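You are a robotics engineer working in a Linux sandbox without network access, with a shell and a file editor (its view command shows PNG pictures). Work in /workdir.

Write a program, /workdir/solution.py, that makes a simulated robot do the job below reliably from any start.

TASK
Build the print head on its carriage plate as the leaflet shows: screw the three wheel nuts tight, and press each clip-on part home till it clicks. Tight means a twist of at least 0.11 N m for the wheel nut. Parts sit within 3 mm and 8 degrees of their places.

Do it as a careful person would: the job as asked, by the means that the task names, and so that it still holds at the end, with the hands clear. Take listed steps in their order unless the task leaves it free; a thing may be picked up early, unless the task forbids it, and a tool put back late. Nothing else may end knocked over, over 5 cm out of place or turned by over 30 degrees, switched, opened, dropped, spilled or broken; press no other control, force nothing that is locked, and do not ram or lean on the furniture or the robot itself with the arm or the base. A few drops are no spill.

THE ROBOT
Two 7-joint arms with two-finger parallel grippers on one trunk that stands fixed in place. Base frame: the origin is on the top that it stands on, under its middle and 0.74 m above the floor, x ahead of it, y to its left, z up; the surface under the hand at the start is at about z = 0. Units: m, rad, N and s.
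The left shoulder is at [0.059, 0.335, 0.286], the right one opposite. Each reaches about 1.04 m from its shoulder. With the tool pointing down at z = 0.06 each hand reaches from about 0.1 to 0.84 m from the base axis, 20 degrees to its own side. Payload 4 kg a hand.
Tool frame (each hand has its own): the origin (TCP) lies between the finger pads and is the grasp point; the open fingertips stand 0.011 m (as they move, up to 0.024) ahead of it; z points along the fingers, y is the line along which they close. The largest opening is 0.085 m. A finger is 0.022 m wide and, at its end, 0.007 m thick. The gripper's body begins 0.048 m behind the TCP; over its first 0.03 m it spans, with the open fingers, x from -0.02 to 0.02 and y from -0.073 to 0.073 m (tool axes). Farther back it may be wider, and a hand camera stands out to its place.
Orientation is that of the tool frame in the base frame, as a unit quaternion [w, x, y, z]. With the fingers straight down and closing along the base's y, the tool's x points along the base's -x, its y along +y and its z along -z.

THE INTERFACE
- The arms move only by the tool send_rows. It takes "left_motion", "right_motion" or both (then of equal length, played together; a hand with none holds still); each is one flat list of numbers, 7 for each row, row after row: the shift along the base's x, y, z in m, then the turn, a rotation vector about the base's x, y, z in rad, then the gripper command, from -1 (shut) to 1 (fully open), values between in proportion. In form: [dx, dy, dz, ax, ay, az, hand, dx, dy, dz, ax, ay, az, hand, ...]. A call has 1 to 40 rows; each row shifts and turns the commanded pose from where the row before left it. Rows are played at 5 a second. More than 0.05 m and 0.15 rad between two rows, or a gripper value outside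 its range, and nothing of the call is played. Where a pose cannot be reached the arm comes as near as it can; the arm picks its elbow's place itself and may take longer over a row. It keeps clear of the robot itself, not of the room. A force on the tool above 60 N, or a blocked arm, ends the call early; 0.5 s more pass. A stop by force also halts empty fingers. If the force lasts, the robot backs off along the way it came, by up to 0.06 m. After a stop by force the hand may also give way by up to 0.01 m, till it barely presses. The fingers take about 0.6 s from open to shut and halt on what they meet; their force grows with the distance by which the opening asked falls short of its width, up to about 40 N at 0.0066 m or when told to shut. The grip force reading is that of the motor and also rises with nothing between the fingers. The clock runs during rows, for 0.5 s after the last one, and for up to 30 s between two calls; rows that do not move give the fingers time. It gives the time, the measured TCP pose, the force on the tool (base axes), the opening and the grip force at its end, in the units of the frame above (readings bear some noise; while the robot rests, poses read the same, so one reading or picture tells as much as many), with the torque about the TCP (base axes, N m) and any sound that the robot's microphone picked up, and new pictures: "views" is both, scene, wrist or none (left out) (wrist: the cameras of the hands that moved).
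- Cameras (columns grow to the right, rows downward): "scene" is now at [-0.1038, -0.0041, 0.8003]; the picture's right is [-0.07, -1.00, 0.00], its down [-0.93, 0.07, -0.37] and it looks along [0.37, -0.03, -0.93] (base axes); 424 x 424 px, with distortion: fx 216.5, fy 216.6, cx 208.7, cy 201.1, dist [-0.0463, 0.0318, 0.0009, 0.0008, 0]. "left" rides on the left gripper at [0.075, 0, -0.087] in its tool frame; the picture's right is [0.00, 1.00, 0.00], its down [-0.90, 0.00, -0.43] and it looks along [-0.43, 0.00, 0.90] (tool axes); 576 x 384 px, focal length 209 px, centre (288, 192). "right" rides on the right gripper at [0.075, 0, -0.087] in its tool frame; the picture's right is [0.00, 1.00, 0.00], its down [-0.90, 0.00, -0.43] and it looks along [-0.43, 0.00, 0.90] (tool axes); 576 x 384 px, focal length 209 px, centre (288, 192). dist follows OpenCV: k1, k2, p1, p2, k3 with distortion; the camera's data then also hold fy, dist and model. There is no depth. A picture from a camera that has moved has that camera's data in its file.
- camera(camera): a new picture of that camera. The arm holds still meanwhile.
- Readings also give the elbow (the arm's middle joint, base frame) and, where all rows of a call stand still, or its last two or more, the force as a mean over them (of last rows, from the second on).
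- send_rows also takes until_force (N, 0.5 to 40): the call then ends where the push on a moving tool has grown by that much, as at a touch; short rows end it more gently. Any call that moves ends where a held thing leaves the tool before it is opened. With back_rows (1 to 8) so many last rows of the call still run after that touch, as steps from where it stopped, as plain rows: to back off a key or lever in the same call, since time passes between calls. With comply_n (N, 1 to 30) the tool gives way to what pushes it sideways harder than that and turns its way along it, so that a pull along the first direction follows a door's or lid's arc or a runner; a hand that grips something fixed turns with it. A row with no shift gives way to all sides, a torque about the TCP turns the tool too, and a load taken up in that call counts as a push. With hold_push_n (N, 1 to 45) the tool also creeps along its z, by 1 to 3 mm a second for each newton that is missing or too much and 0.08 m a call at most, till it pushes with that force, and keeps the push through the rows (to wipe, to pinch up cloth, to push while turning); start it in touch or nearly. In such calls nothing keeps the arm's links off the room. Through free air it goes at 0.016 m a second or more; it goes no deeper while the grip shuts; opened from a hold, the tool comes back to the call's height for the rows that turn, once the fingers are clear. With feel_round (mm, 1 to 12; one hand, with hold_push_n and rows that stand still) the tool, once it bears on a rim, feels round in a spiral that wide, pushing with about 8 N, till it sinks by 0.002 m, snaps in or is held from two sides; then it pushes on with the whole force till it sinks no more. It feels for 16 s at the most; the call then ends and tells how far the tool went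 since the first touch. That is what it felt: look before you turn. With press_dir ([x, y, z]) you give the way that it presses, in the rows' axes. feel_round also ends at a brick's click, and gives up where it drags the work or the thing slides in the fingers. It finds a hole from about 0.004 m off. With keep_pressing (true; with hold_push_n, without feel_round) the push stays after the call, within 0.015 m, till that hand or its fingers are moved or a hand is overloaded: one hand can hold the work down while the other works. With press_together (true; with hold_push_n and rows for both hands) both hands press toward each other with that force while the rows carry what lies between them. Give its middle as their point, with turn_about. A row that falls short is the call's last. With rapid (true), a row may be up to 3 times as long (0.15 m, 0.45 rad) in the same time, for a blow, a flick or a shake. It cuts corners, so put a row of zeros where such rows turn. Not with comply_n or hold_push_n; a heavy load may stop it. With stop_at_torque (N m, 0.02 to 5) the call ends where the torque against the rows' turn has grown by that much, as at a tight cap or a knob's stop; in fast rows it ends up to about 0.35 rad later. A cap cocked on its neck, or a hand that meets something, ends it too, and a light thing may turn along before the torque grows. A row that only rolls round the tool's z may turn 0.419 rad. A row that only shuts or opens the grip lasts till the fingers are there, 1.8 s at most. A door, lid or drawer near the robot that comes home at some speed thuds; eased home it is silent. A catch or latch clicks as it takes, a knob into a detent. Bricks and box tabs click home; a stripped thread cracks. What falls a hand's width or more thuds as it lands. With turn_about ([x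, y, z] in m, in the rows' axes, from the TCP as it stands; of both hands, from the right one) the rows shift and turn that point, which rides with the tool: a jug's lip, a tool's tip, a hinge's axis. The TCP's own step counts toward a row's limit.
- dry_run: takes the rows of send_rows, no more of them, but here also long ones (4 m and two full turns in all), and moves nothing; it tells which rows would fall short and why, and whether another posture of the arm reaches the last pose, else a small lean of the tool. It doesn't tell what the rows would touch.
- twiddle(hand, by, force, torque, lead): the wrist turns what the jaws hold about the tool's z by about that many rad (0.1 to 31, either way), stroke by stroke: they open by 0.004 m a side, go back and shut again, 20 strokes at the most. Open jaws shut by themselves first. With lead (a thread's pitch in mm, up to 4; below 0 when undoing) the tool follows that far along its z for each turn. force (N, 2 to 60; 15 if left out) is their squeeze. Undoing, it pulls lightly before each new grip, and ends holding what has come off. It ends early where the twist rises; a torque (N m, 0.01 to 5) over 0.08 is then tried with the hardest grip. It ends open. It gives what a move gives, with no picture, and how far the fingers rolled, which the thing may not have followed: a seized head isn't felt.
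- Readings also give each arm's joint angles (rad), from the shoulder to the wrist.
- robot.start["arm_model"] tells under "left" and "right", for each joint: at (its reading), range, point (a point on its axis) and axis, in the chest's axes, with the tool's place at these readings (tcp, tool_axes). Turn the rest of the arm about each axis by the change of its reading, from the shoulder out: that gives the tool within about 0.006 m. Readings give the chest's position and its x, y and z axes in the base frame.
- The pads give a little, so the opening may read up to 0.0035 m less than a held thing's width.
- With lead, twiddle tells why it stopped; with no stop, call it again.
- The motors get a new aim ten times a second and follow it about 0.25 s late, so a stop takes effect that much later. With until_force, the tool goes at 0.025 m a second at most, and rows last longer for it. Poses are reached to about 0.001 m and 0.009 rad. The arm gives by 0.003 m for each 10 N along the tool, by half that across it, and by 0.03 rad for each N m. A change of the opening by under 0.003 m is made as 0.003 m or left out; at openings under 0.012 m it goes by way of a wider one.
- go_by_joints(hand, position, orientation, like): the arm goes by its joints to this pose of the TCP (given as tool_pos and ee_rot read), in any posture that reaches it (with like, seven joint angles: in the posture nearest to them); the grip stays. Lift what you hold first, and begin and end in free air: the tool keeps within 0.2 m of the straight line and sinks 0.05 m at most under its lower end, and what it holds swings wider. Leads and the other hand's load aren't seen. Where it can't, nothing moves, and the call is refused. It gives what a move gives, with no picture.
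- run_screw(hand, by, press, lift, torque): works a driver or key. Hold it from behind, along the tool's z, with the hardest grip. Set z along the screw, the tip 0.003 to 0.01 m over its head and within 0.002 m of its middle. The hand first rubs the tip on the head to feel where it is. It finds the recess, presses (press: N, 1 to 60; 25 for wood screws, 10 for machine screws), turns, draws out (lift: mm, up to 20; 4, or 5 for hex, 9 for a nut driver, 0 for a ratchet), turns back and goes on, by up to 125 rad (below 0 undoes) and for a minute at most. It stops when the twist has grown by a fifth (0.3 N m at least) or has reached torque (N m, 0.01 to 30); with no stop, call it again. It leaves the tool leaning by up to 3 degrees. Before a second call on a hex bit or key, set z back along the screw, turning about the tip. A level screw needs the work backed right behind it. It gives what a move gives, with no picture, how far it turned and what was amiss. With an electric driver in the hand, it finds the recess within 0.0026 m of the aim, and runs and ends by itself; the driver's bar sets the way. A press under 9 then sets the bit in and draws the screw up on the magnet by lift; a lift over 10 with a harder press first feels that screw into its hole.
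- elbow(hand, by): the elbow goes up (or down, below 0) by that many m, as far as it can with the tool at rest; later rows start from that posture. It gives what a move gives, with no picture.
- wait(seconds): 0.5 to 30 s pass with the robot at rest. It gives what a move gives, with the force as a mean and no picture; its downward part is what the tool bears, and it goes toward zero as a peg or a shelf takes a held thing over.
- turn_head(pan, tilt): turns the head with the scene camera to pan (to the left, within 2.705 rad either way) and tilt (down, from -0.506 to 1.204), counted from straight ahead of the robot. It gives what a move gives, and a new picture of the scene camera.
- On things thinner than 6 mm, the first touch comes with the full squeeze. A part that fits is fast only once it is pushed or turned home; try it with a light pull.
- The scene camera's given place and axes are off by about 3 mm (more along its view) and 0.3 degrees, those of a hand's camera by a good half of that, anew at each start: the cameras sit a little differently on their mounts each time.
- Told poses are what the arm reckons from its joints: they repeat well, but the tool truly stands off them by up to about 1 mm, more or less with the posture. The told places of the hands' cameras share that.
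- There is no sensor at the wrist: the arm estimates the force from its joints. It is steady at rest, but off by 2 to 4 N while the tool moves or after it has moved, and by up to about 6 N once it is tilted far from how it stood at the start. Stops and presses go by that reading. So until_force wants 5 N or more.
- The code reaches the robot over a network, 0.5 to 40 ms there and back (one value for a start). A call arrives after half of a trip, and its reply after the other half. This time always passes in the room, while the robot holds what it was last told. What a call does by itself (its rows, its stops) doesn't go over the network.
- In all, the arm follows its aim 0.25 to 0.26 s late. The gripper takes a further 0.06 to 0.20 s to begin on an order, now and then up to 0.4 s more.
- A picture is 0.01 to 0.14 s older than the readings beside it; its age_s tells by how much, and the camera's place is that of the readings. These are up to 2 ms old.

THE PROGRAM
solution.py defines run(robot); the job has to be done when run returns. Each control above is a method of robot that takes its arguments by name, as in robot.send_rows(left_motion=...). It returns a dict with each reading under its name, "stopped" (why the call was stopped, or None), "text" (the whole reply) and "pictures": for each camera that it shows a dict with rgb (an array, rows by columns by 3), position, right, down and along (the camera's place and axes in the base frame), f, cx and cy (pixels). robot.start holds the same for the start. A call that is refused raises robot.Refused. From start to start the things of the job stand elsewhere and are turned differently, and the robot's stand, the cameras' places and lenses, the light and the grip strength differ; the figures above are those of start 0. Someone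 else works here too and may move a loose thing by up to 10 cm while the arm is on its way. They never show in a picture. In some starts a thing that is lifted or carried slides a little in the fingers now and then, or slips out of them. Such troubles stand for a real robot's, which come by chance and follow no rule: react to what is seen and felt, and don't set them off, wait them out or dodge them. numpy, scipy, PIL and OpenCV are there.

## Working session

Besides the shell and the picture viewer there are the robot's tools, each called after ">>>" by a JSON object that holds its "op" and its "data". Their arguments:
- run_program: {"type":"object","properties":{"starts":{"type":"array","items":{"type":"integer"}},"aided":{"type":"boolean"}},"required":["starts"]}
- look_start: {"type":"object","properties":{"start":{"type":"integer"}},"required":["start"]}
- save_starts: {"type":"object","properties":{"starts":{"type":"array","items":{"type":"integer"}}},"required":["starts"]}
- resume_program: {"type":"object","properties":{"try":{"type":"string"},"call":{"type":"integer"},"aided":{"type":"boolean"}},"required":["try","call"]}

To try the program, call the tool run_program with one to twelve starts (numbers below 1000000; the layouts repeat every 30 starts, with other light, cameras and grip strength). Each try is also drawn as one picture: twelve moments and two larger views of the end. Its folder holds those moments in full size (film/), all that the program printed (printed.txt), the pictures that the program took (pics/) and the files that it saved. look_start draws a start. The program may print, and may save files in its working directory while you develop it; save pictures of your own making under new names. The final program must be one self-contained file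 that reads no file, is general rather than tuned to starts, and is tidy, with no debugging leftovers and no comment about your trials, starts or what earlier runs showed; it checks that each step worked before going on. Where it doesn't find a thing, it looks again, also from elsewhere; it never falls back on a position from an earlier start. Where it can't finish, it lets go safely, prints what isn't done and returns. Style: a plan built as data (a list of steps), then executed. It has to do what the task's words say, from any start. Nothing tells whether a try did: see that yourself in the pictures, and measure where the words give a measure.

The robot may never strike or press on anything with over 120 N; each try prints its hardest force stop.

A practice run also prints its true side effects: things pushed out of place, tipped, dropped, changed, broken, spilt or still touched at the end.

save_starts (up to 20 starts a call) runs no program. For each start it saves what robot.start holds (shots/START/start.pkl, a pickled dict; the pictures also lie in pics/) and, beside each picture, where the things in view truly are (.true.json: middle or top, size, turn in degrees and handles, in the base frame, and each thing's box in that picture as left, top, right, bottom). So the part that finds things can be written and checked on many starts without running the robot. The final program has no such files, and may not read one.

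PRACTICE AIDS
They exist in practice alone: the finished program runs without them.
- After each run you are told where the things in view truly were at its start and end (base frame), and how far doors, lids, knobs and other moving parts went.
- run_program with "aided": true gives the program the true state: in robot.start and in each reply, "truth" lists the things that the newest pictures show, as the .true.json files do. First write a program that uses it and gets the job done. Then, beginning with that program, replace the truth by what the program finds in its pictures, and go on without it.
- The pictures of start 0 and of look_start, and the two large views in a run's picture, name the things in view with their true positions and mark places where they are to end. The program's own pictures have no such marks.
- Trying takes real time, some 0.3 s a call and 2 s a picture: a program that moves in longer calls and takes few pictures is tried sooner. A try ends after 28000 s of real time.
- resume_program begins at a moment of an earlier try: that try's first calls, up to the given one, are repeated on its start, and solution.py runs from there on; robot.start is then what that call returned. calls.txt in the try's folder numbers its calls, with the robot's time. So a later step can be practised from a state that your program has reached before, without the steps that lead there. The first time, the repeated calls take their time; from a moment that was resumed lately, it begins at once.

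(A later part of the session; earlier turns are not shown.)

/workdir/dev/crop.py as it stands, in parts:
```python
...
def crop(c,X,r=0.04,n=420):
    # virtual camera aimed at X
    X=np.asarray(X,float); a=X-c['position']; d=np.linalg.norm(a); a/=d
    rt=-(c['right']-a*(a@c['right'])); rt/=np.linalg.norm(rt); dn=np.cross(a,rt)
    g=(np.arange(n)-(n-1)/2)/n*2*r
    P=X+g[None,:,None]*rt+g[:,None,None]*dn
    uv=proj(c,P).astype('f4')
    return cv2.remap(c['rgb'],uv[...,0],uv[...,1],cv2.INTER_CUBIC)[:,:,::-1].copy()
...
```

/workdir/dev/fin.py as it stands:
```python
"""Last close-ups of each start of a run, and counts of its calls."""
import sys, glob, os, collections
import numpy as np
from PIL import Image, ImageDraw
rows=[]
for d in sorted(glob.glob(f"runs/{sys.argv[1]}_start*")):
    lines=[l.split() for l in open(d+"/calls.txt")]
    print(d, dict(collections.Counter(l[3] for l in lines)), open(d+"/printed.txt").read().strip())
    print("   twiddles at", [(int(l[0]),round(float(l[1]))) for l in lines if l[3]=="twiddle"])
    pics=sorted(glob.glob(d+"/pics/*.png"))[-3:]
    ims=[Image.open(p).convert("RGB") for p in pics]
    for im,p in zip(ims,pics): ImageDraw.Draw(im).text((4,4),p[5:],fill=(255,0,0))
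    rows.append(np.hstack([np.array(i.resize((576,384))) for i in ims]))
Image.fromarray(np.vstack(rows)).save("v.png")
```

View /workdir/v.png

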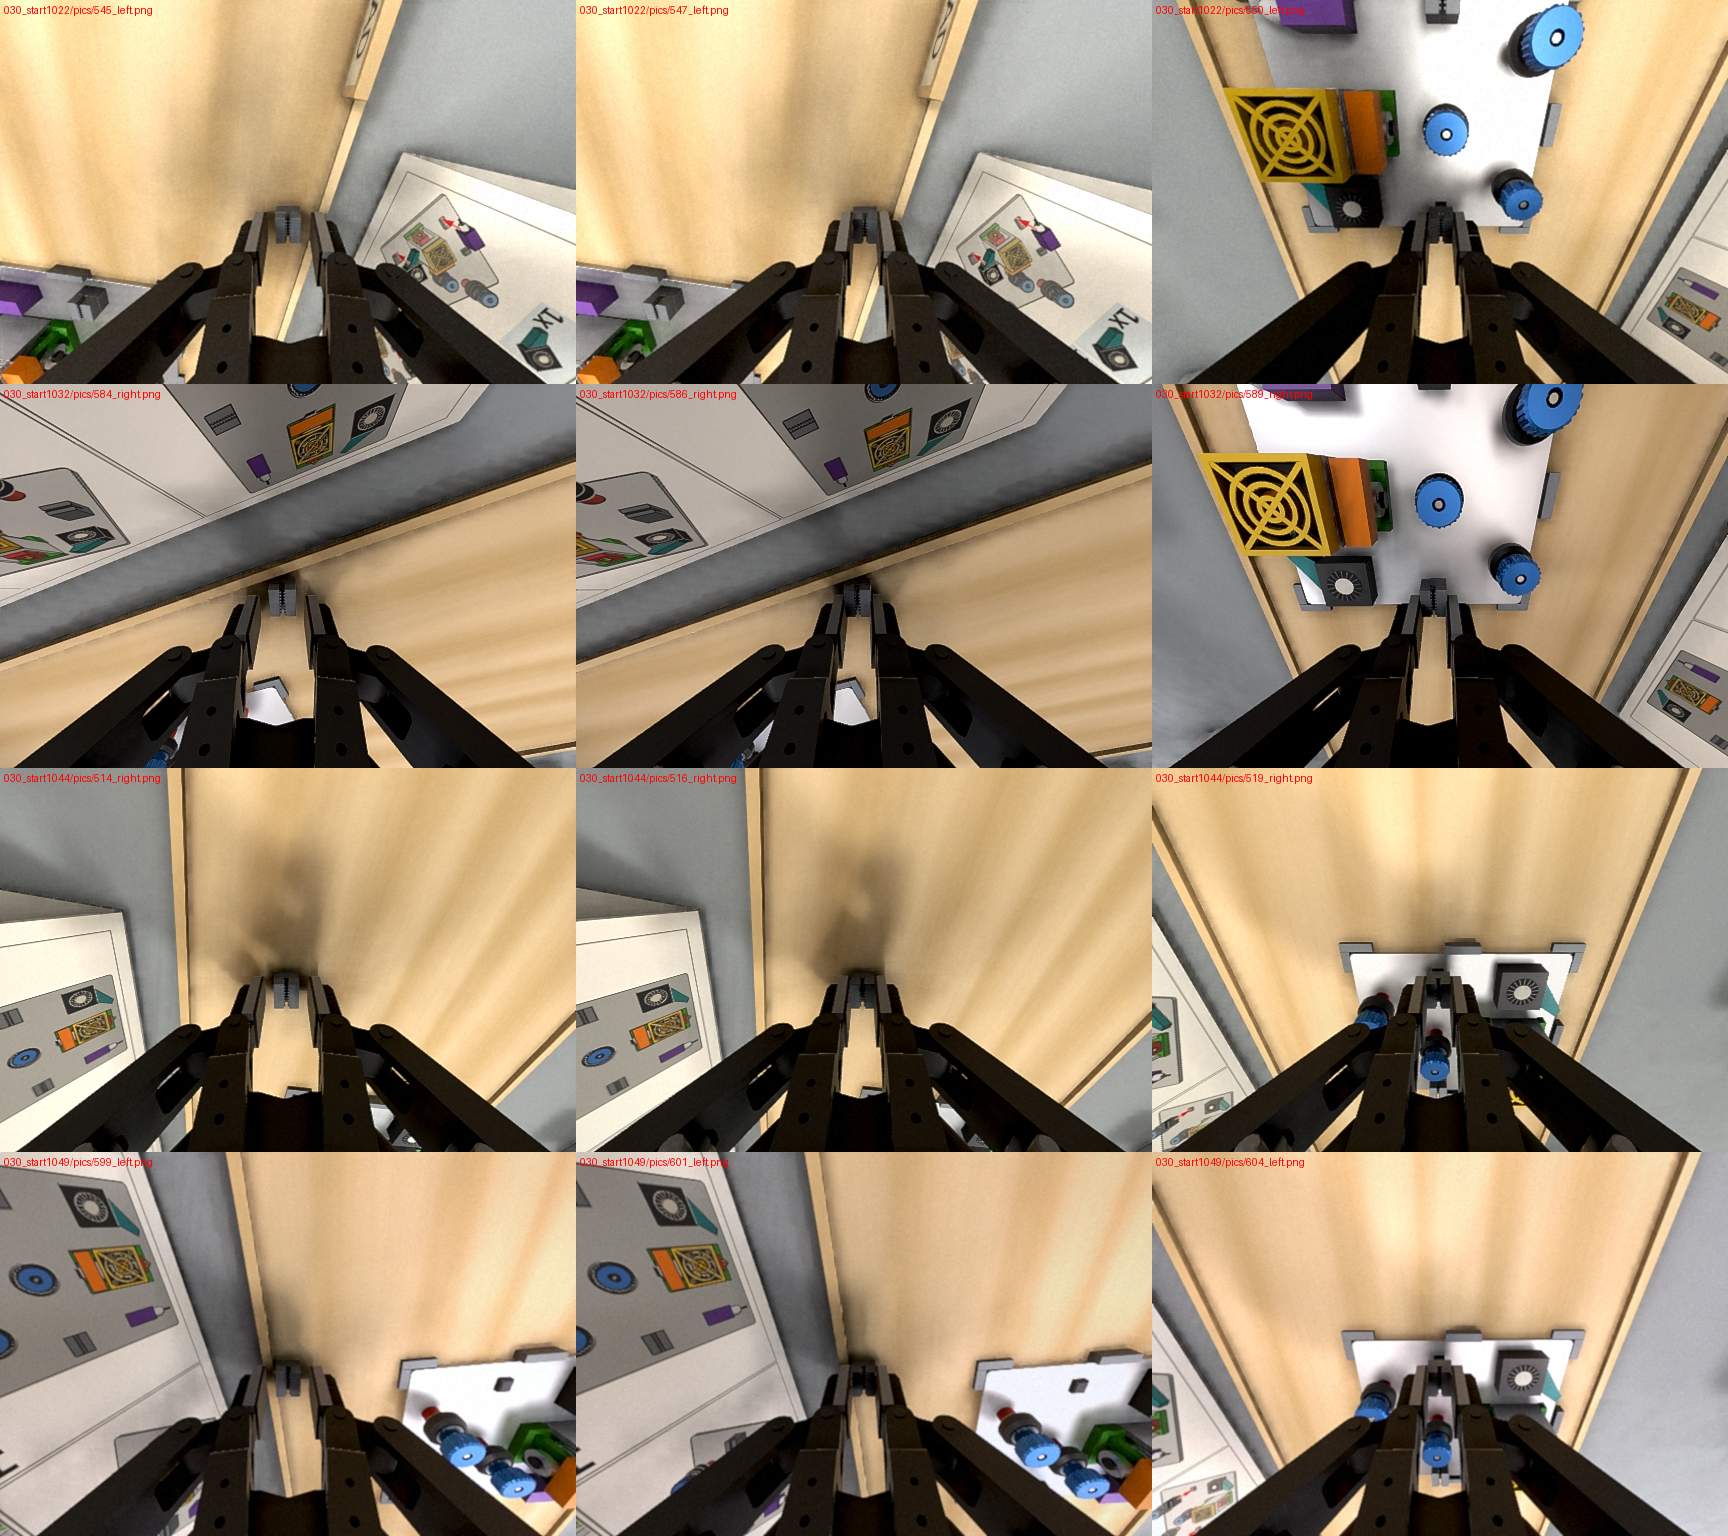

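>>> {"op": "run_program", "data": {"starts": [1021,1025,1029,1036]}}

```text
start 1021: the program ran to its end; ended at 1671 s after 653 calls; force stops 0; side effects: none; picture: runs/031_start1021/film.png
truly, at the start (base frame, m): carriage wheel middle [0.268, 0.185, 0.014], turned -90.0 degrees; wheel spacer middle [0.208, 0.24, 0.014], turned -90.0 degrees; carriage wheel middle [0.268, 0.24, 0.014], turned -90.0 degrees; wheel spacer middle [0.176, 0.298, 0.014], turned 26.0 degrees; carriage wheel middle [0.356, 0.377, 0.014], turned 35.0 degrees; hot end middle [0.216, -0.145, 0.02], turned -90.0 degrees; wheel nut middle [0.253, 0.306, 0.016], turned 166.0 degrees; wheel nut middle [0.316, 0.327, 0.016], turned -65.0 degrees; wheel nut middle [0.323, 0.162, 0.016], turned -87.0 degrees; hot end saddle middle [0.219, -0.08, 0.025], turned -90.0 degrees; hot end clamp middle [0.066, -0.224, 0.006], turned 140.0 degrees; fan shroud middle [0.298, -0.095, 0.028], turned -39.0 degrees; hot end fan middle [0.318, -0.155, 0.014], turned -100.0 degrees; fan guard middle [0.276, -0.247, 0.014], turned -103.0 degrees; bed probe middle [0.235, 0.383, 0.017], turned -15.0 degrees; part blower middle [0.348, -0.254, 0.016], turned 150.0 degrees
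truly, at the end (base frame, m): carriage wheel middle [0.326, 0.02, 0.028], turned -101.0 degrees; wheel spacer middle [0.327, 0.02, 0.018], turned -119.0 degrees; carriage wheel middle [0.286, 0.055, 0.028], turned -101.0 degrees; wheel spacer middle [0.287, 0.055, 0.018], turned -20.0 degrees; wheel nut middle [0.286, 0.055, 0.041], turned 122.0 degrees; wheel nut middle [0.326, 0.02, 0.041], turned -110.0 degrees; hot end saddle middle [0.23, 0.055, 0.029], turned -90.0 degrees; fan shroud middle [0.225, 0.055, 0.032], turned -90.0 degrees; fan guard middle [0.225, 0.055, 0.056], turned -90.0 degrees; part blower middle [0.22, 0.01, 0.02], turned -91.0 degrees; belt grip middle [0.284, -0.001, 0.021], turned -90.0 degrees; belt grip middle [0.284, 0.111, 0.021], turned 90.0 degrees; yellow filament refill middle [0.603, -0.475, 0.075], turned -95.0 degrees; purple filament refill middle [0.603, -0.475, 0.025], turned -87.0 degrees; spiral vase middle [0.633, 0.52, 0.035], turned 90.0 degrees; print head project board middle [0.298, 0.055, 0.017], turned -90.0 degrees
The print head is built.

start 1025: the program ran to its end; ended at 1287 s after 485 calls; force stops 0; side effects: none; picture: runs/031_start1025/film.png
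truly, at the start (base frame, m): wheel spacer middle [0.245, 0.129, 0.014], turned 169.0 degrees; carriage wheel middle [0.122, 0.051, 0.005], turned -117.0 degrees; wheel spacer middle [0.298, 0.13, 0.014], turned 92.0 degrees; carriage wheel middle [0.324, 0.066, 0.014], turned 120.0 degrees; wheel spacer middle [0.262, 0.252, 0.014], turned -77.0 degrees; carriage wheel middle [0.455, 0.179, 0.014], turned 150.0 degrees; hot end middle [0.266, -0.295, 0.02], turned -90.0 degrees; wheel nut middle [0.376, 0.044, 0.016], turned 38.0 degrees; wheel nut middle [0.402, 0.147, 0.016], turned 172.0 degrees; wheel nut middle [0.413, 0.212, 0.016], turned 108.0 degrees; hot end saddle middle [0.235, -0.221, 0.025], turned 177.0 degrees; hot end clamp middle [0.147, -0.364, 0.006], turned -137.0 degrees; fan shroud middle [0.368, -0.219, 0.028], turned 176.0 degrees; hot end fan middle [0.368, -0.305, 0.014], turned -100.0 degrees; fan guard middle [0.311, -0.416, 0.014], turned 150.0 degrees; bed probe middle [0.319, 0.187, 0.017], turned -20.0 degrees
truly, at the end (base frame, m): wheel spacer middle [0.376, -0.13, 0.018], turned 167.0 degrees; carriage wheel middle [0.336, -0.095, 0.028], turned -92.0 degrees; carriage wheel middle [0.376, -0.061, 0.028], turned 107.0 degrees; wheel spacer middle [0.337, -0.095, 0.018], turned -157.0 degrees; carriage wheel middle [0.376, -0.13, 0.028], turned 153.0 degrees; hot end middle [0.279, -0.095, 0.031], turned -90.0 degrees; wheel nut middle [0.376, -0.13, 0.041], turned 26.0 degrees; wheel nut middle [0.376, -0.06, 0.041], turned 141.0 degrees; wheel nut middle [0.336, -0.095, 0.041], turned 69.0 degrees; hot end saddle middle [0.28, -0.095, 0.029], turned -90.0 degrees; hot end clamp middle [0.301, -0.095, 0.046], turned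 90.0 degrees; fan shroud middle [0.275, -0.095, 0.032], turned -90.0 degrees; hot end fan middle [0.275, -0.095, 0.052], turned -90.0 degrees; fan guard middle [0.275, -0.095, 0.056], turned 90.0 degrees; bed probe middle [0.269, -0.045, 0.021], turned -90.0 degrees; part blower middle [0.27, -0.141, 0.02], turned -89.0 degrees
The print head is built.

start 1029: the program ran to its end; ended at 1389 s after 542 calls; force stops 0; side effects: none; picture: runs/031_start1029/film.png
truly, at the start (base frame, m): wheel spacer middle [0.258, 0.035, 0.014], turned -90.0 degrees; carriage wheel middle [0.318, 0.035, 0.014], turned -90.0 degrees; wheel spacer middle [0.193, 0.095, 0.005], turned -19.0 degrees; carriage wheel middle [0.304, 0.105, 0.014], turned 103.0 degrees; carriage wheel middle [0.334, 0.216, 0.014], turned -41.0 degrees; hot end middle [0.266, -0.295, 0.02], turned -90.0 degrees; wheel nut middle [0.388, 0.229, 0.016], turned -162.0 degrees; wheel nut middle [0.29, 0.16, 0.016], turned -65.0 degrees; wheel nut middle [0.392, 0.182, 0.016], turned -110.0 degrees; hot end saddle middle [0.269, -0.23, 0.025], turned -90.0 degrees; fan shroud middle [0.368, -0.235, 0.028], turned -90.0 degrees; hot end fan middle [0.293, -0.359, 0.014], turned 72.0 degrees; fan guard middle [0.458, -0.334, 0.014], turned 117.0 degrees; bed probe middle [0.449, 0.211, 0.017], turned 179.0 degrees; part blower middle [0.448, -0.4, 0.016], turned -64.0 degrees; belt grip middle [0.425, 0.102, 0.017], turned 65.0 degrees
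truly, at the end (base frame, m): wheel spacer middle [0.376, -0.06, 0.018], turned -85.0 degrees; wheel spacer middle [0.377, -0.13, 0.018], turned -22.0 degrees; carriage wheel middle [0.377, -0.13, 0.028], turned 72.0 degrees; wheel spacer middle [0.337, -0.095, 0.018], turned -140.0 degrees; carriage wheel middle [0.337, -0.095, 0.028], turned 39.0 degrees; hot end middle [0.279, -0.095, 0.031], turned -90.0 degrees; wheel nut middle [0.337, -0.095, 0.041], turned -68.0 degrees; wheel nut middle [0.377, -0.13, 0.041], turned -138.0 degrees; hot end saddle middle [0.281, -0.095, 0.029], turned -90.0 degrees; hot end clamp middle [0.302, -0.095, 0.046], turned -90.0 degrees; fan shroud middle [0.276, -0.095, 0.032], turned -90.0 degrees; fan guard middle [0.276, -0.095, 0.056], turned -90.0 degrees; bed probe middle [0.27, -0.045, 0.021], turned -90.0 degrees; part blower middle [0.27, -0.14, 0.02], turned -90.0 degrees; belt grip middle [0.335, -0.039, 0.021], turned 90.0 degrees; belt grip middle [0.335, -0.151, 0.021], turned 90.0 degrees
The print head is built.

start 1036: the program ran to its end; ended at 1337 s after 513 calls; force stops 0; side effects: none; picture: runs/031_start1036/film.png
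truly, at the start (base frame, m): carriage wheel middle [0.277, 0.197, 0.014], turned -4.0 degrees; carriage wheel middle [0.071, 0.233, 0.005], turned 52.0 degrees; carriage wheel middle [0.39, 0.309, 0.014], turned -24.0 degrees; hot end middle [0.208, -0.156, 0.02], turned 100.0 degrees; hot end saddle middle [0.12, -0.154, 0.016], turned 66.0 degrees; hot end clamp middle [0.202, -0.275, 0.015], turned 101.0 degrees; fan shroud middle [0.289, -0.238, 0.028], turned 146.0 degrees; hot end fan middle [0.286, -0.058, 0.014], turned 176.0 degrees; fan guard middle [0.23, -0.078, 0.014], turned 71.0 degrees; bed probe middle [0.313, 0.373, 0.017], turned -75.0 degrees; part blower middle [0.355, -0.225, 0.016], turned -90.0 degrees; belt grip middle [0.386, 0.077, 0.017], turned 172.0 degrees; belt grip middle [0.371, 0.219, 0.017], turned -160.0 degrees; print head leaflet middle [0.568, 0.059, 0.133], turned -88.0 degrees; spiral vase middle [0.633, 0.52, 0.035], turned 90.0 degrees; spiral vase middle [0.618, 0.615, 0.058], turned 90.0 degrees
truly, at the end (base frame, m): wheel spacer middle [0.286, 0.055, 0.018], turned 86.0 degrees; carriage wheel middle [0.326, 0.02, 0.028], turned -16.0 degrees; carriage wheel middle [0.286, 0.055, 0.028], turned 57.0 degrees; wheel spacer middle [0.326, 0.019, 0.018], turned 54.0 degrees; wheel nut middle [0.326, 0.02, 0.041], turned 42.0 degrees; wheel nut middle [0.286, 0.055, 0.041], turned 84.0 degrees; hot end saddle middle [0.23, 0.055, 0.029], turned -90.0 degrees; fan shroud middle [0.225, 0.055, 0.032], turned -90.0 degrees; fan guard middle [0.225, 0.055, 0.056], turned 90.0 degrees; bed probe middle [0.219, 0.105, 0.021], turned -90.0 degrees; part blower middle [0.219, 0.009, 0.02], turned -91.0 degrees; belt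 grip middle [0.284, 0.111, 0.021], turned -90.0 degrees; belt grip middle [0.284, -0.001, 0.021], turned 90.0 degrees; yellow filament refill middle [0.603, -0.475, 0.075], turned -95.0 degrees; purple filament refill middle [0.603, -0.475, 0.025], turned -87.0 degrees; spiral vase middle [0.633, 0.52, 0.035], turned 90.0 degrees
The print head is built.
```

```bash
cd /workdir; python3 dev/fin.py 031
```

```text
runs/031_start1021 {'go_by_joints': 3, 'send_rows': 459, 'camera': 179, 'twiddle': 12} The print head is built.
   twiddles at [(179, 377), (182, 448), (185, 487), (188, 499), (208, 588), (211, 660), (214, 700), (217, 713), (248, 818), (251, 892), (254, 931), (257, 944)]
runs/031_start1025 {'go_by_joints': 3, 'send_rows': 350, 'camera': 120, 'twiddle': 12} The print head is built.
   twiddles at [(161, 334), (164, 404), (167, 444), (170, 457), (190, 544), (193, 616), (196, 656), (199, 669), (220, 758), (223, 829), (226, 869), (229, 882)]
runs/031_start1029 {'go_by_joints': 3, 'send_rows': 384, 'camera': 143, 'twiddle': 12} The print head is built.
   twiddles at [(186, 384), (189, 455), (192, 494), (195, 506), (215, 594), (218, 666), (221, 704), (224, 717), (247, 808), (250, 879), (253, 919), (256, 932)]
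runs/031_start1036 {'go_by_joints': 2, 'send_rows': 366, 'camera': 133, 'twiddle': 12} The print head is built.
   twiddles at [(191, 373), (194, 445), (197, 484), (200, 497), (220, 586), (223, 657), (226, 695), (229, 707), (260, 811), (263, 882), (266, 921), (269, 934)]
```

View /workdir/v.png

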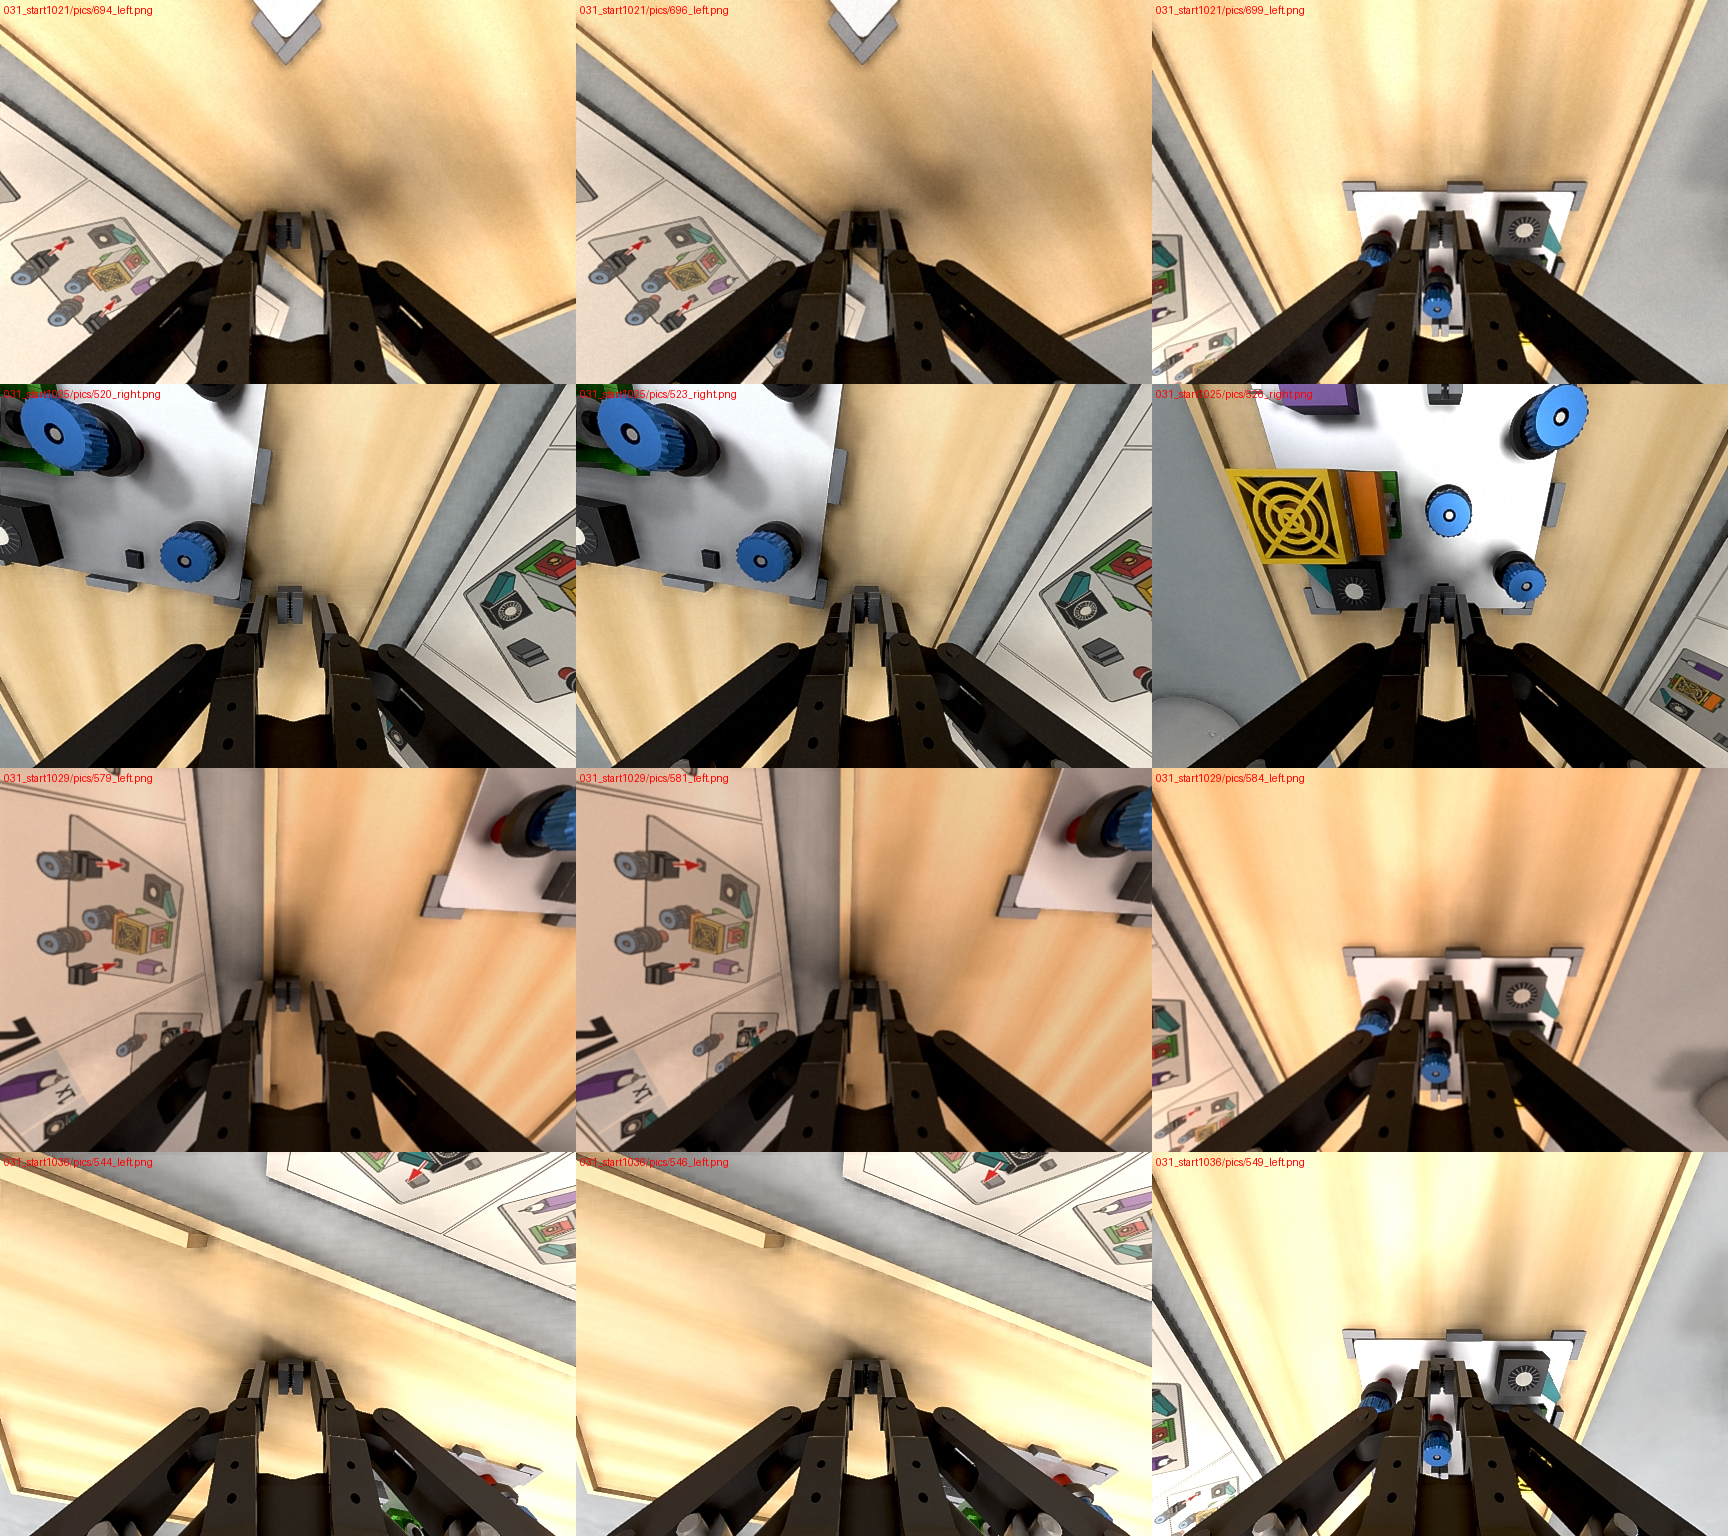

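View /workdir/runs/031_start1021/film.png

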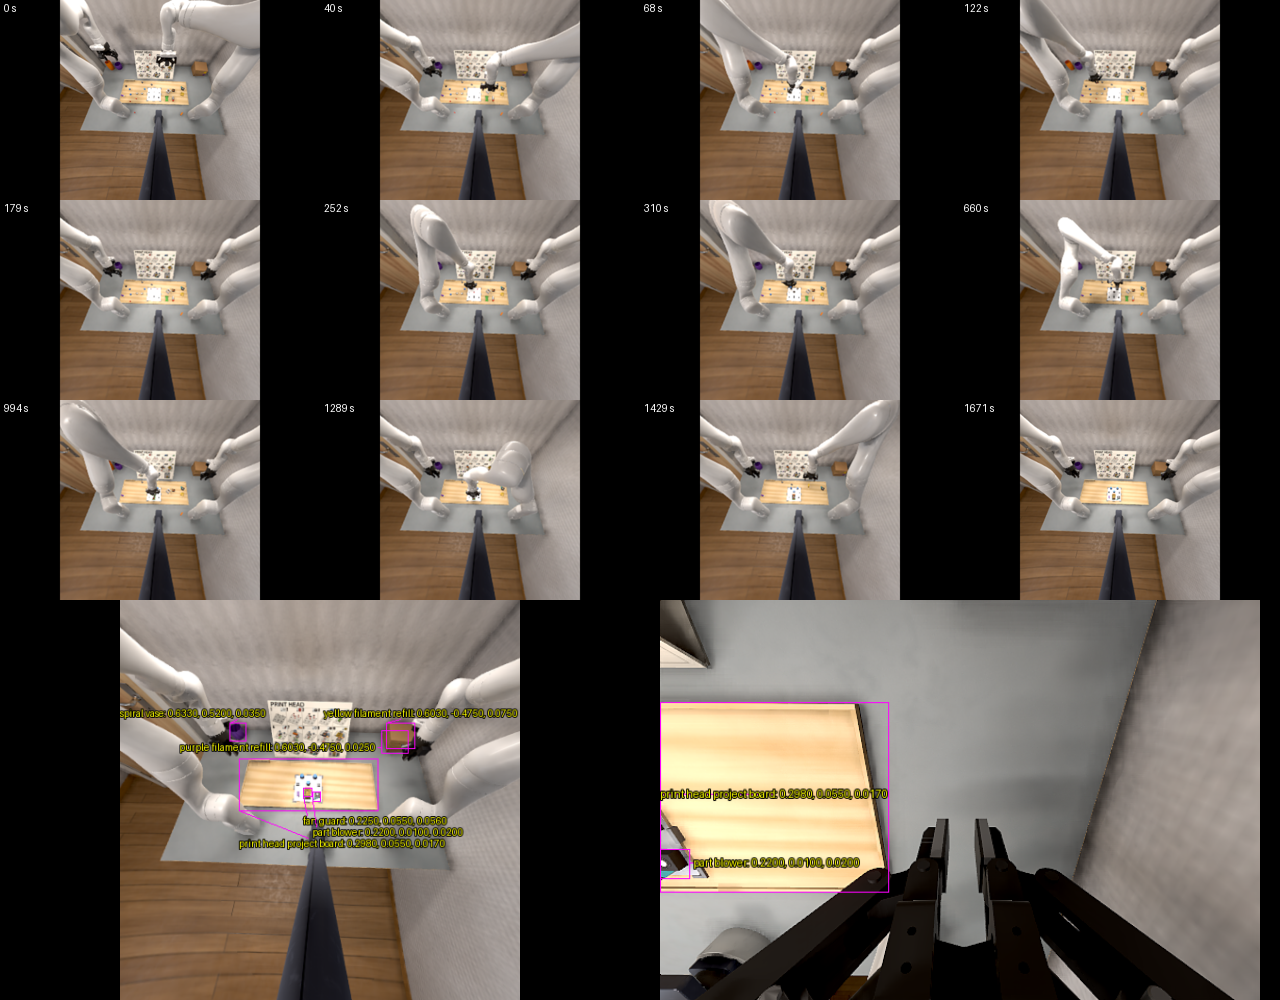

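```bash
cd /workdir && ls runs/031_start1021/pics | head -6; cat $(ls runs/031_start1021/pics/*.json | sed -n 10p); cat > dev/sheet.py <<'E'
"""Contact sheet of a run's pictures: the middle of each, in order."""
import sys, glob, os
import numpy as np
from PIL import Image, ImageDraw
d=glob.glob(f"runs/*_start{sys.argv[1]}")[-1]
pics=[p for p in sorted(glob.glob(d+"/pics/*.png")) if "scene" not in p]
a,b=(int(sys.argv[2]),int(sys.argv[3])) if len(sys.argv)>3 else (0,9999)
pics=[p for p in pics if a<=int(os.path.basename(p).split("_")[0])<=b]
W,H,N=124,124,15
sheet=Image.new("RGB",(W*N,H*((len(pics)+N-1)//N)))
for k,p in enumerate(pics):
    im=Image.open(p).convert("RGB").crop((198,110,378,290)).resize((W,H),Image.LANCZOS)
    ImageDraw.Draw(im).rectangle((0,0,34,11),fill=(0,0,0))
    ImageDraw.Draw(im).text((1,0),os.path.basename(p)[:5],fill=(255,255,0))
    sheet.paste(im,(W*(k%N),H*(k//N)))
sheet.save(sys.argv[4] if len(sys.argv)>4 else "v.png")
E
python3 dev/sheet.py 1021
```

```text
000_left.json
000_left.png
000_right.json
000_right.png
000_scene.json
000_scene.png
{"position": [0.4952, -0.3591, 0.2563], "right": [0.0053, -1.0, 0.0072], "down": [-0.9015, -0.0016, 0.4326], "along": [-0.4326, -0.0088, -0.9015], "f": 209.2, "cx": 288.0, "cy": 192.0, "age_s": 0.045}
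```

View /workdir/v.png

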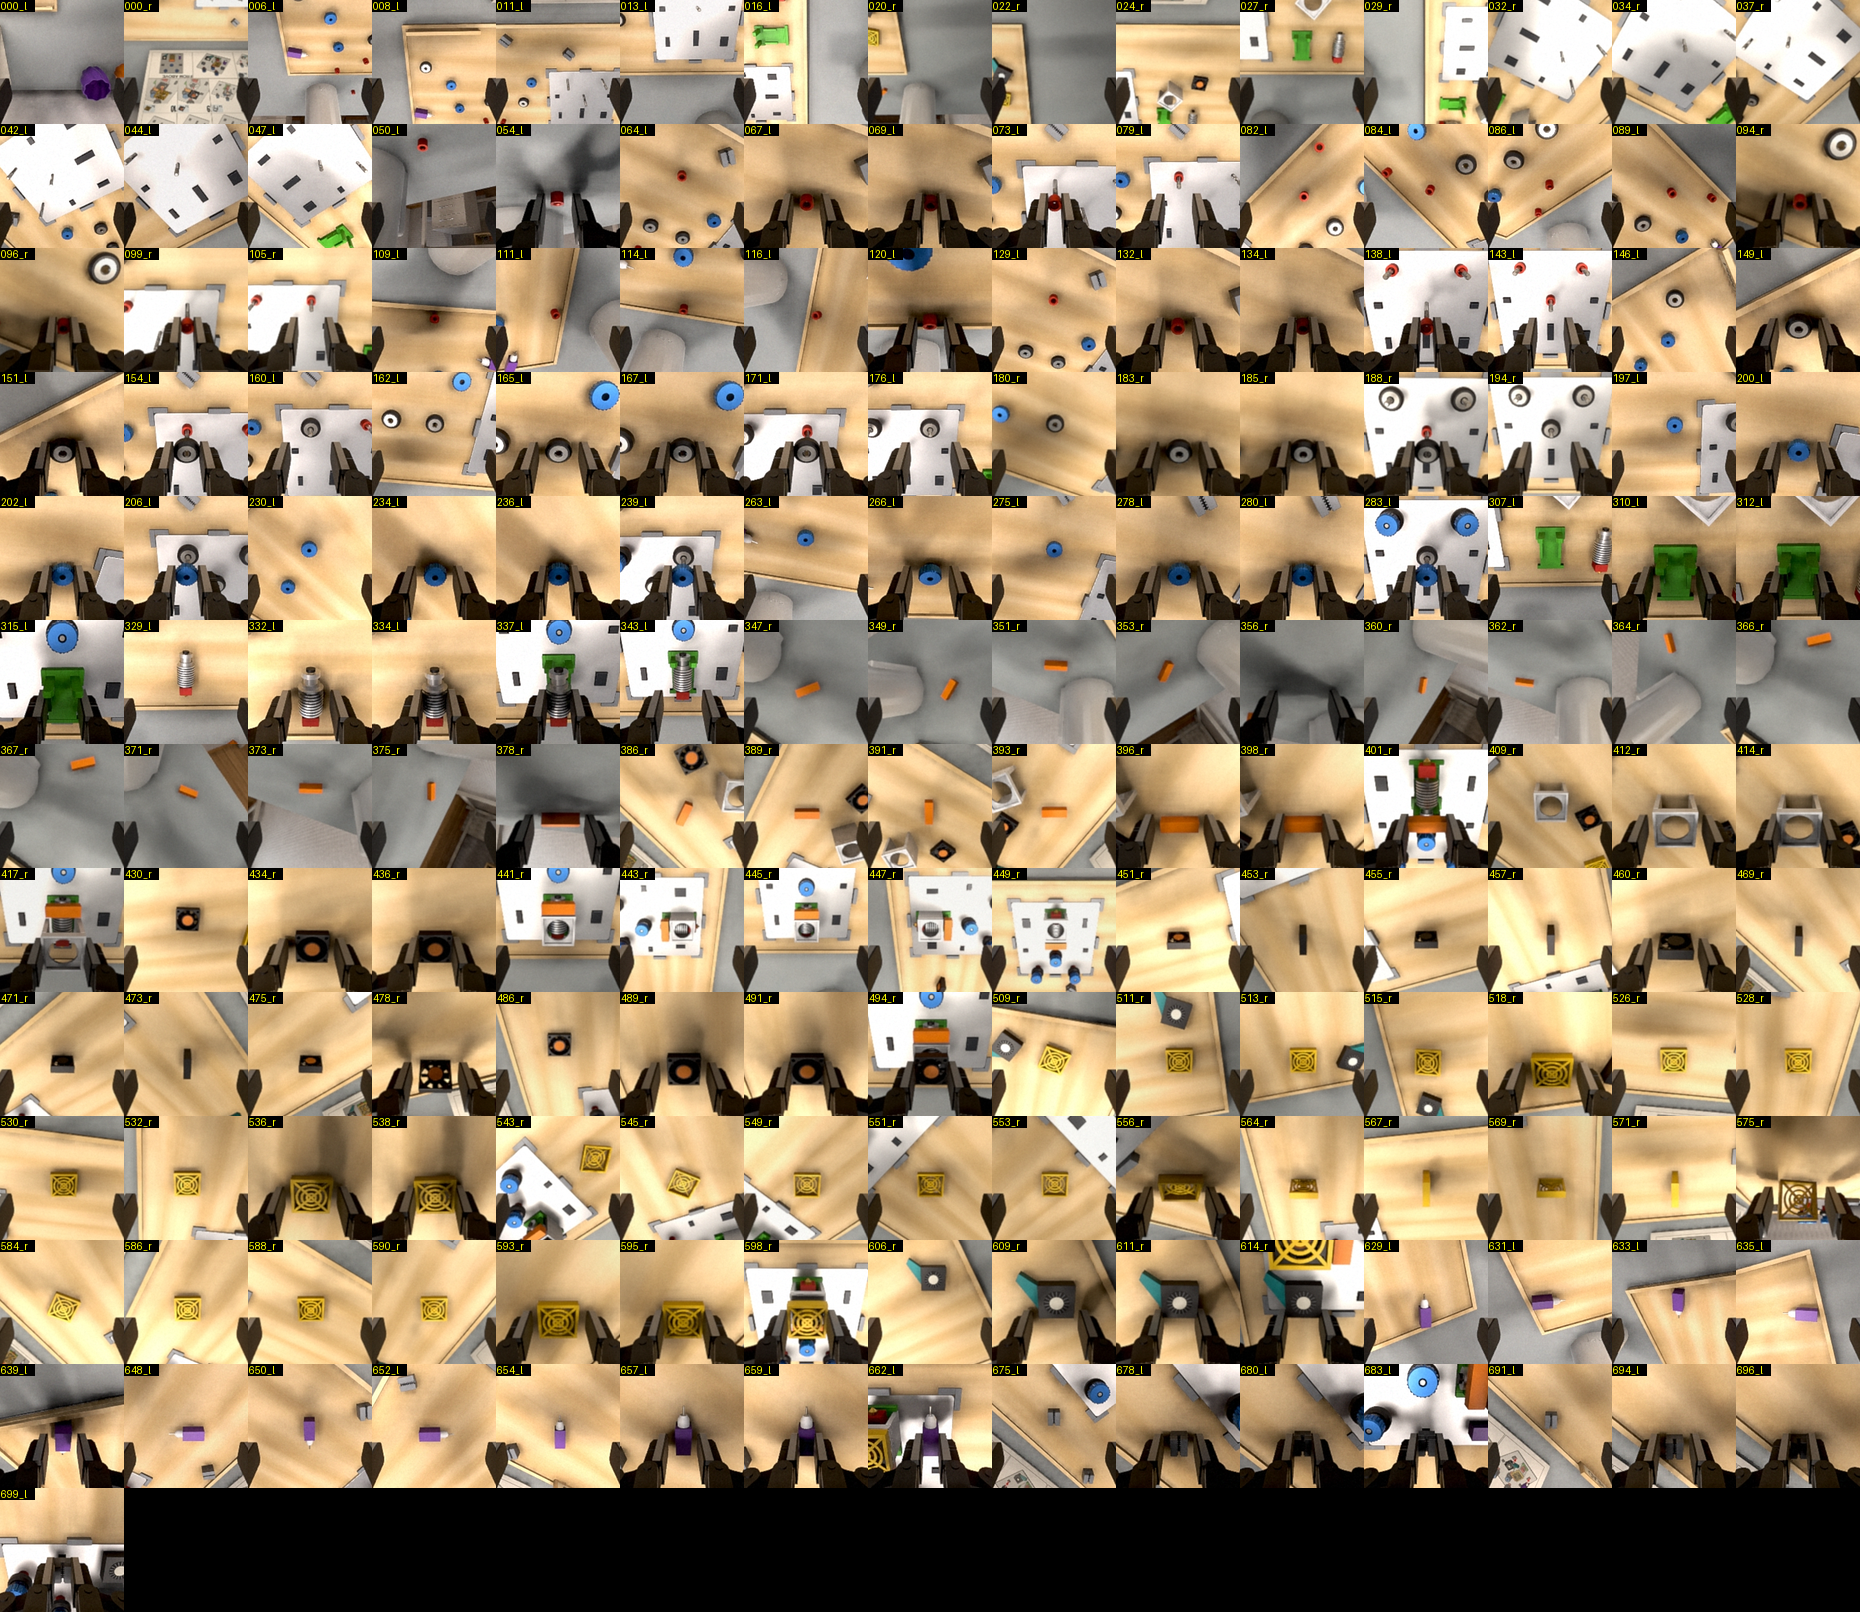

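>>> {"op": "run_program", "data": {"starts": [1026,1031,1040,1047]}}

```text
start 1026: the program ran to its end; ended at 1324 s after 516 calls; force stops 0; side effects: none; picture: runs/032_start1026/film.png
truly, at the start (base frame, m): wheel spacer middle [0.258, 0.135, 0.014], turned -90.0 degrees; carriage wheel middle [0.318, 0.203, 0.014], turned 80.0 degrees; wheel spacer middle [0.243, 0.209, 0.014], turned -18.0 degrees; carriage wheel middle [0.114, 0.2, 0.005], turned 144.0 degrees; carriage wheel middle [0.429, 0.324, 0.014], turned 22.0 degrees; hot end middle [0.266, -0.195, 0.02], turned -90.0 degrees; wheel nut middle [0.307, 0.342, 0.016], turned 8.0 degrees; wheel nut middle [0.35, 0.337, 0.016], turned 162.0 degrees; wheel nut middle [0.434, 0.272, 0.016], turned -151.0 degrees; hot end saddle middle [0.269, -0.13, 0.025], turned -90.0 degrees; hot end clamp middle [0.179, -0.326, 0.006], turned 121.0 degrees; fan shroud middle [0.368, -0.135, 0.028], turned -90.0 degrees; hot end fan middle [0.304, -0.328, 0.014], turned -67.0 degrees; fan guard middle [0.355, -0.232, 0.014], turned 53.0 degrees; bed probe middle [0.38, 0.171, 0.017], turned -44.0 degrees; part blower middle [0.454, -0.275, 0.016], turned -24.0 degrees
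truly, at the end (base frame, m): carriage wheel middle [0.376, -0.03, 0.028], turned 61.0 degrees; wheel spacer middle [0.376, -0.029, 0.018], turned -70.0 degrees; carriage wheel middle [0.336, 0.005, 0.028], turned 174.0 degrees; carriage wheel middle [0.375, 0.041, 0.028], turned -17.0 degrees; hot end middle [0.279, 0.005, 0.031], turned -89.0 degrees; wheel nut middle [0.336, 0.005, 0.041], turned -44.0 degrees; wheel nut middle [0.376, -0.03, 0.041], turned 68.0 degrees; wheel nut middle [0.376, 0.04, 0.041], turned 160.0 degrees; hot end saddle middle [0.28, 0.005, 0.029], turned -90.0 degrees; hot end clamp middle [0.301, 0.005, 0.046], turned 90.0 degrees; fan shroud middle [0.275, 0.005, 0.032], turned -90.0 degrees; hot end fan middle [0.275, 0.005, 0.052], turned 0.0 degrees; fan guard middle [0.275, 0.005, 0.056], turned 90.0 degrees; bed probe middle [0.269, 0.055, 0.021], turned -90.0 degrees; part blower middle [0.269, -0.04, 0.02], turned -89.0 degrees; belt grip middle [0.334, -0.051, 0.021], turned -90.0 degrees
The print head is built.

start 1031: the program ran to its end; ended at 1404 s after 540 calls; force stops 0; side effects: none; picture: runs/032_start1031/film.png
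truly, at the start (base frame, m): wheel spacer middle [0.258, 0.035, 0.014], turned -90.0 degrees; carriage wheel middle [0.322, 0.017, 0.014], turned 73.0 degrees; wheel spacer middle [0.257, 0.105, 0.014], turned -45.0 degrees; carriage wheel middle [0.318, 0.09, 0.014], turned -90.0 degrees; wheel spacer middle [0.227, 0.158, 0.014], turned -16.0 degrees; carriage wheel middle [0.418, 0.225, 0.014], turned -147.0 degrees; hot end middle [0.117, -0.224, 0.011], turned -80.0 degrees; wheel nut middle [0.319, 0.234, 0.016], turned -9.0 degrees; wheel nut middle [0.401, 0.17, 0.016], turned 103.0 degrees; wheel nut middle [0.307, 0.137, 0.016], turned -46.0 degrees; hot end saddle middle [0.269, -0.23, 0.025], turned -90.0 degrees; fan shroud middle [0.294, -0.293, 0.028], turned -123.0 degrees; hot end fan middle [0.408, -0.417, 0.014], turned -42.0 degrees; fan guard middle [0.328, -0.375, 0.014], turned -82.0 degrees; bed probe middle [0.449, 0.165, 0.017], turned 91.0 degrees; part blower middle [0.428, -0.357, 0.016], turned 8.0 degrees
truly, at the end (base frame, m): wheel spacer middle [0.337, -0.095, 0.018], turned -70.0 degrees; carriage wheel middle [0.337, -0.095, 0.028], turned -107.0 degrees; wheel spacer middle [0.377, -0.13, 0.018], turned -23.0 degrees; carriage wheel middle [0.376, -0.131, 0.028], turned -176.0 degrees; hot end middle [0.28, -0.095, 0.031], turned -91.0 degrees; wheel nut middle [0.337, -0.095, 0.041], turned -64.0 degrees; wheel nut middle [0.377, -0.13, 0.041], turned -65.0 degrees; hot end saddle middle [0.281, -0.095, 0.029], turned -90.0 degrees; hot end clamp middle [0.302, -0.095, 0.046], turned -90.0 degrees; fan shroud middle [0.276, -0.095, 0.032], turned -89.0 degrees; fan guard middle [0.276, -0.095, 0.056], turned 0.0 degrees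; bed probe middle [0.27, -0.045, 0.021], turned -90.0 degrees; part blower middle [0.27, -0.141, 0.02], turned -90.0 degrees; belt grip middle [0.335, -0.151, 0.021], turned -90.0 degrees; belt grip middle [0.335, -0.039, 0.021], turned -89.0 degrees; spiral vase middle [0.668, 0.465, 0.058], turned 90.0 degrees
The print head is built.

start 1040: the program ran to its end; ended at 1610 s after 599 calls; force stops 0; side effects: none; picture: runs/032_start1040/film.png
truly, at the start (base frame, m): carriage wheel middle [0.276, 0.159, 0.014], turned -115.0 degrees; carriage wheel middle [0.306, 0.342, 0.014], turned 38.0 degrees; hot end middle [0.182, -0.176, 0.02], turned -7.0 degrees; wheel nut middle [0.398, 0.254, 0.016], turned -173.0 degrees; wheel nut middle [0.448, 0.249, 0.007], turned 70.0 degrees; wheel nut middle [0.269, 0.243, 0.016], turned 52.0 degrees; hot end saddle middle [0.059, -0.116, 0.016], turned -91.0 degrees; hot end clamp middle [0.177, -0.331, 0.015], turned -77.0 degrees; fan shroud middle [0.263, -0.315, 0.028], turned 53.0 degrees; hot end fan middle [0.312, -0.106, 0.014], turned -53.0 degrees; fan guard middle [0.243, -0.235, 0.014], turned -98.0 degrees; bed probe middle [0.263, 0.309, 0.017], turned 165.0 degrees; part blower middle [0.404, -0.289, 0.016], turned -123.0 degrees; belt grip middle [0.449, 0.086, 0.008], turned 104.0 degrees; belt grip middle [0.363, 0.146, 0.017], turned 110.0 degrees; print head leaflet middle [0.568, 0.005, 0.133], turned -90.0 degrees
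truly, at the end (base frame, m): wheel spacer middle [0.327, -0.03, 0.018], turned 53.0 degrees; carriage wheel middle [0.327, -0.03, 0.028], turned -166.0 degrees; wheel spacer middle [0.287, 0.005, 0.018], turned -27.0 degrees; carriage wheel middle [0.287, 0.005, 0.028], turned -33.0 degrees; wheel nut middle [0.287, 0.005, 0.041], turned 69.0 degrees; wheel nut middle [0.327, -0.03, 0.041], turned -5.0 degrees; hot end saddle middle [0.231, 0.005, 0.029], turned -89.0 degrees; fan shroud middle [0.226, 0.005, 0.032], turned 90.0 degrees; fan guard middle [0.226, 0.005, 0.056], turned -90.0 degrees; bed probe middle [0.22, 0.055, 0.021], turned -90.0 degrees; part blower middle [0.22, -0.041, 0.02], turned -91.0 degrees; belt grip middle [0.285, -0.051, 0.021], turned 90.0 degrees; belt grip middle [0.285, 0.061, 0.021], turned 90.0 degrees; yellow filament refill middle [0.603, -0.525, 0.075], turned -95.0 degrees; purple filament refill middle [0.603, -0.525, 0.025], turned -87.0 degrees; spiral vase middle [0.633, 0.47, 0.035], turned 90.0 degrees
The print head is built.

start 1047: the program ran to its end; ended at 1399 s after 538 calls; force stops 0; side effects: none; picture: runs/032_start1047/film.png
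truly, at the start (base frame, m): wheel spacer middle [0.322, 0.149, 0.014], turned -53.0 degrees; carriage wheel middle [0.121, 0.237, 0.005], turned 173.0 degrees; carriage wheel middle [0.271, 0.255, 0.014], turned 59.0 degrees; carriage wheel middle [0.34, 0.363, 0.014], turned 121.0 degrees; hot end middle [0.257, -0.096, 0.02], turned -120.0 degrees; wheel nut middle [0.287, 0.401, 0.016], turned -56.0 degrees; wheel nut middle [0.399, 0.331, 0.016], turned 111.0 degrees; wheel nut middle [0.451, 0.332, 0.016], turned 114.0 degrees; hot end saddle middle [0.132, -0.08, 0.016], turned 146.0 degrees; hot end clamp middle [0.247, -0.255, 0.015], turned 34.0 degrees; fan shroud middle [0.348, -0.119, 0.028], turned -39.0 degrees; hot end fan middle [0.318, -0.184, 0.014], turned 86.0 degrees; fan guard middle [0.318, -0.249, 0.014], turned -136.0 degrees; bed probe middle [0.317, 0.305, 0.017], turned -52.0 degrees; part blower middle [0.397, -0.199, 0.016], turned -61.0 degrees; belt grip middle [0.409, -0.128, 0.017], turned 84.0 degrees
truly, at the end (base frame, m): carriage wheel middle [0.337, 0.055, 0.028], turned 176.0 degrees; carriage wheel middle [0.377, 0.02, 0.028], turned 41.0 degrees; wheel spacer middle [0.377, 0.021, 0.018], turned 27.0 degrees; carriage wheel middle [0.377, 0.09, 0.028], turned 77.0 degrees; hot end middle [0.28, 0.055, 0.031], turned -90.0 degrees; wheel nut middle [0.337, 0.055, 0.041], turned -126.0 degrees; wheel nut middle [0.377, 0.09, 0.041], turned 72.0 degrees; wheel nut middle [0.377, 0.02, 0.041], turned 115.0 degrees; hot end saddle middle [0.281, 0.055, 0.029], turned -90.0 degrees; hot end clamp middle [0.302, 0.055, 0.046], turned 90.0 degrees; fan shroud middle [0.276, 0.055, 0.032], turned -90.0 degrees; hot end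 fan middle [0.276, 0.055, 0.052], turned 90.0 degrees; fan guard middle [0.276, 0.055, 0.056], turned -90.0 degrees; bed probe middle [0.27, 0.105, 0.021], turned -90.0 degrees; part blower middle [0.27, 0.01, 0.02], turned -89.0 degrees; belt grip middle [0.335, 0.111, 0.021], turned 90.0 degrees
The print head is built.
```

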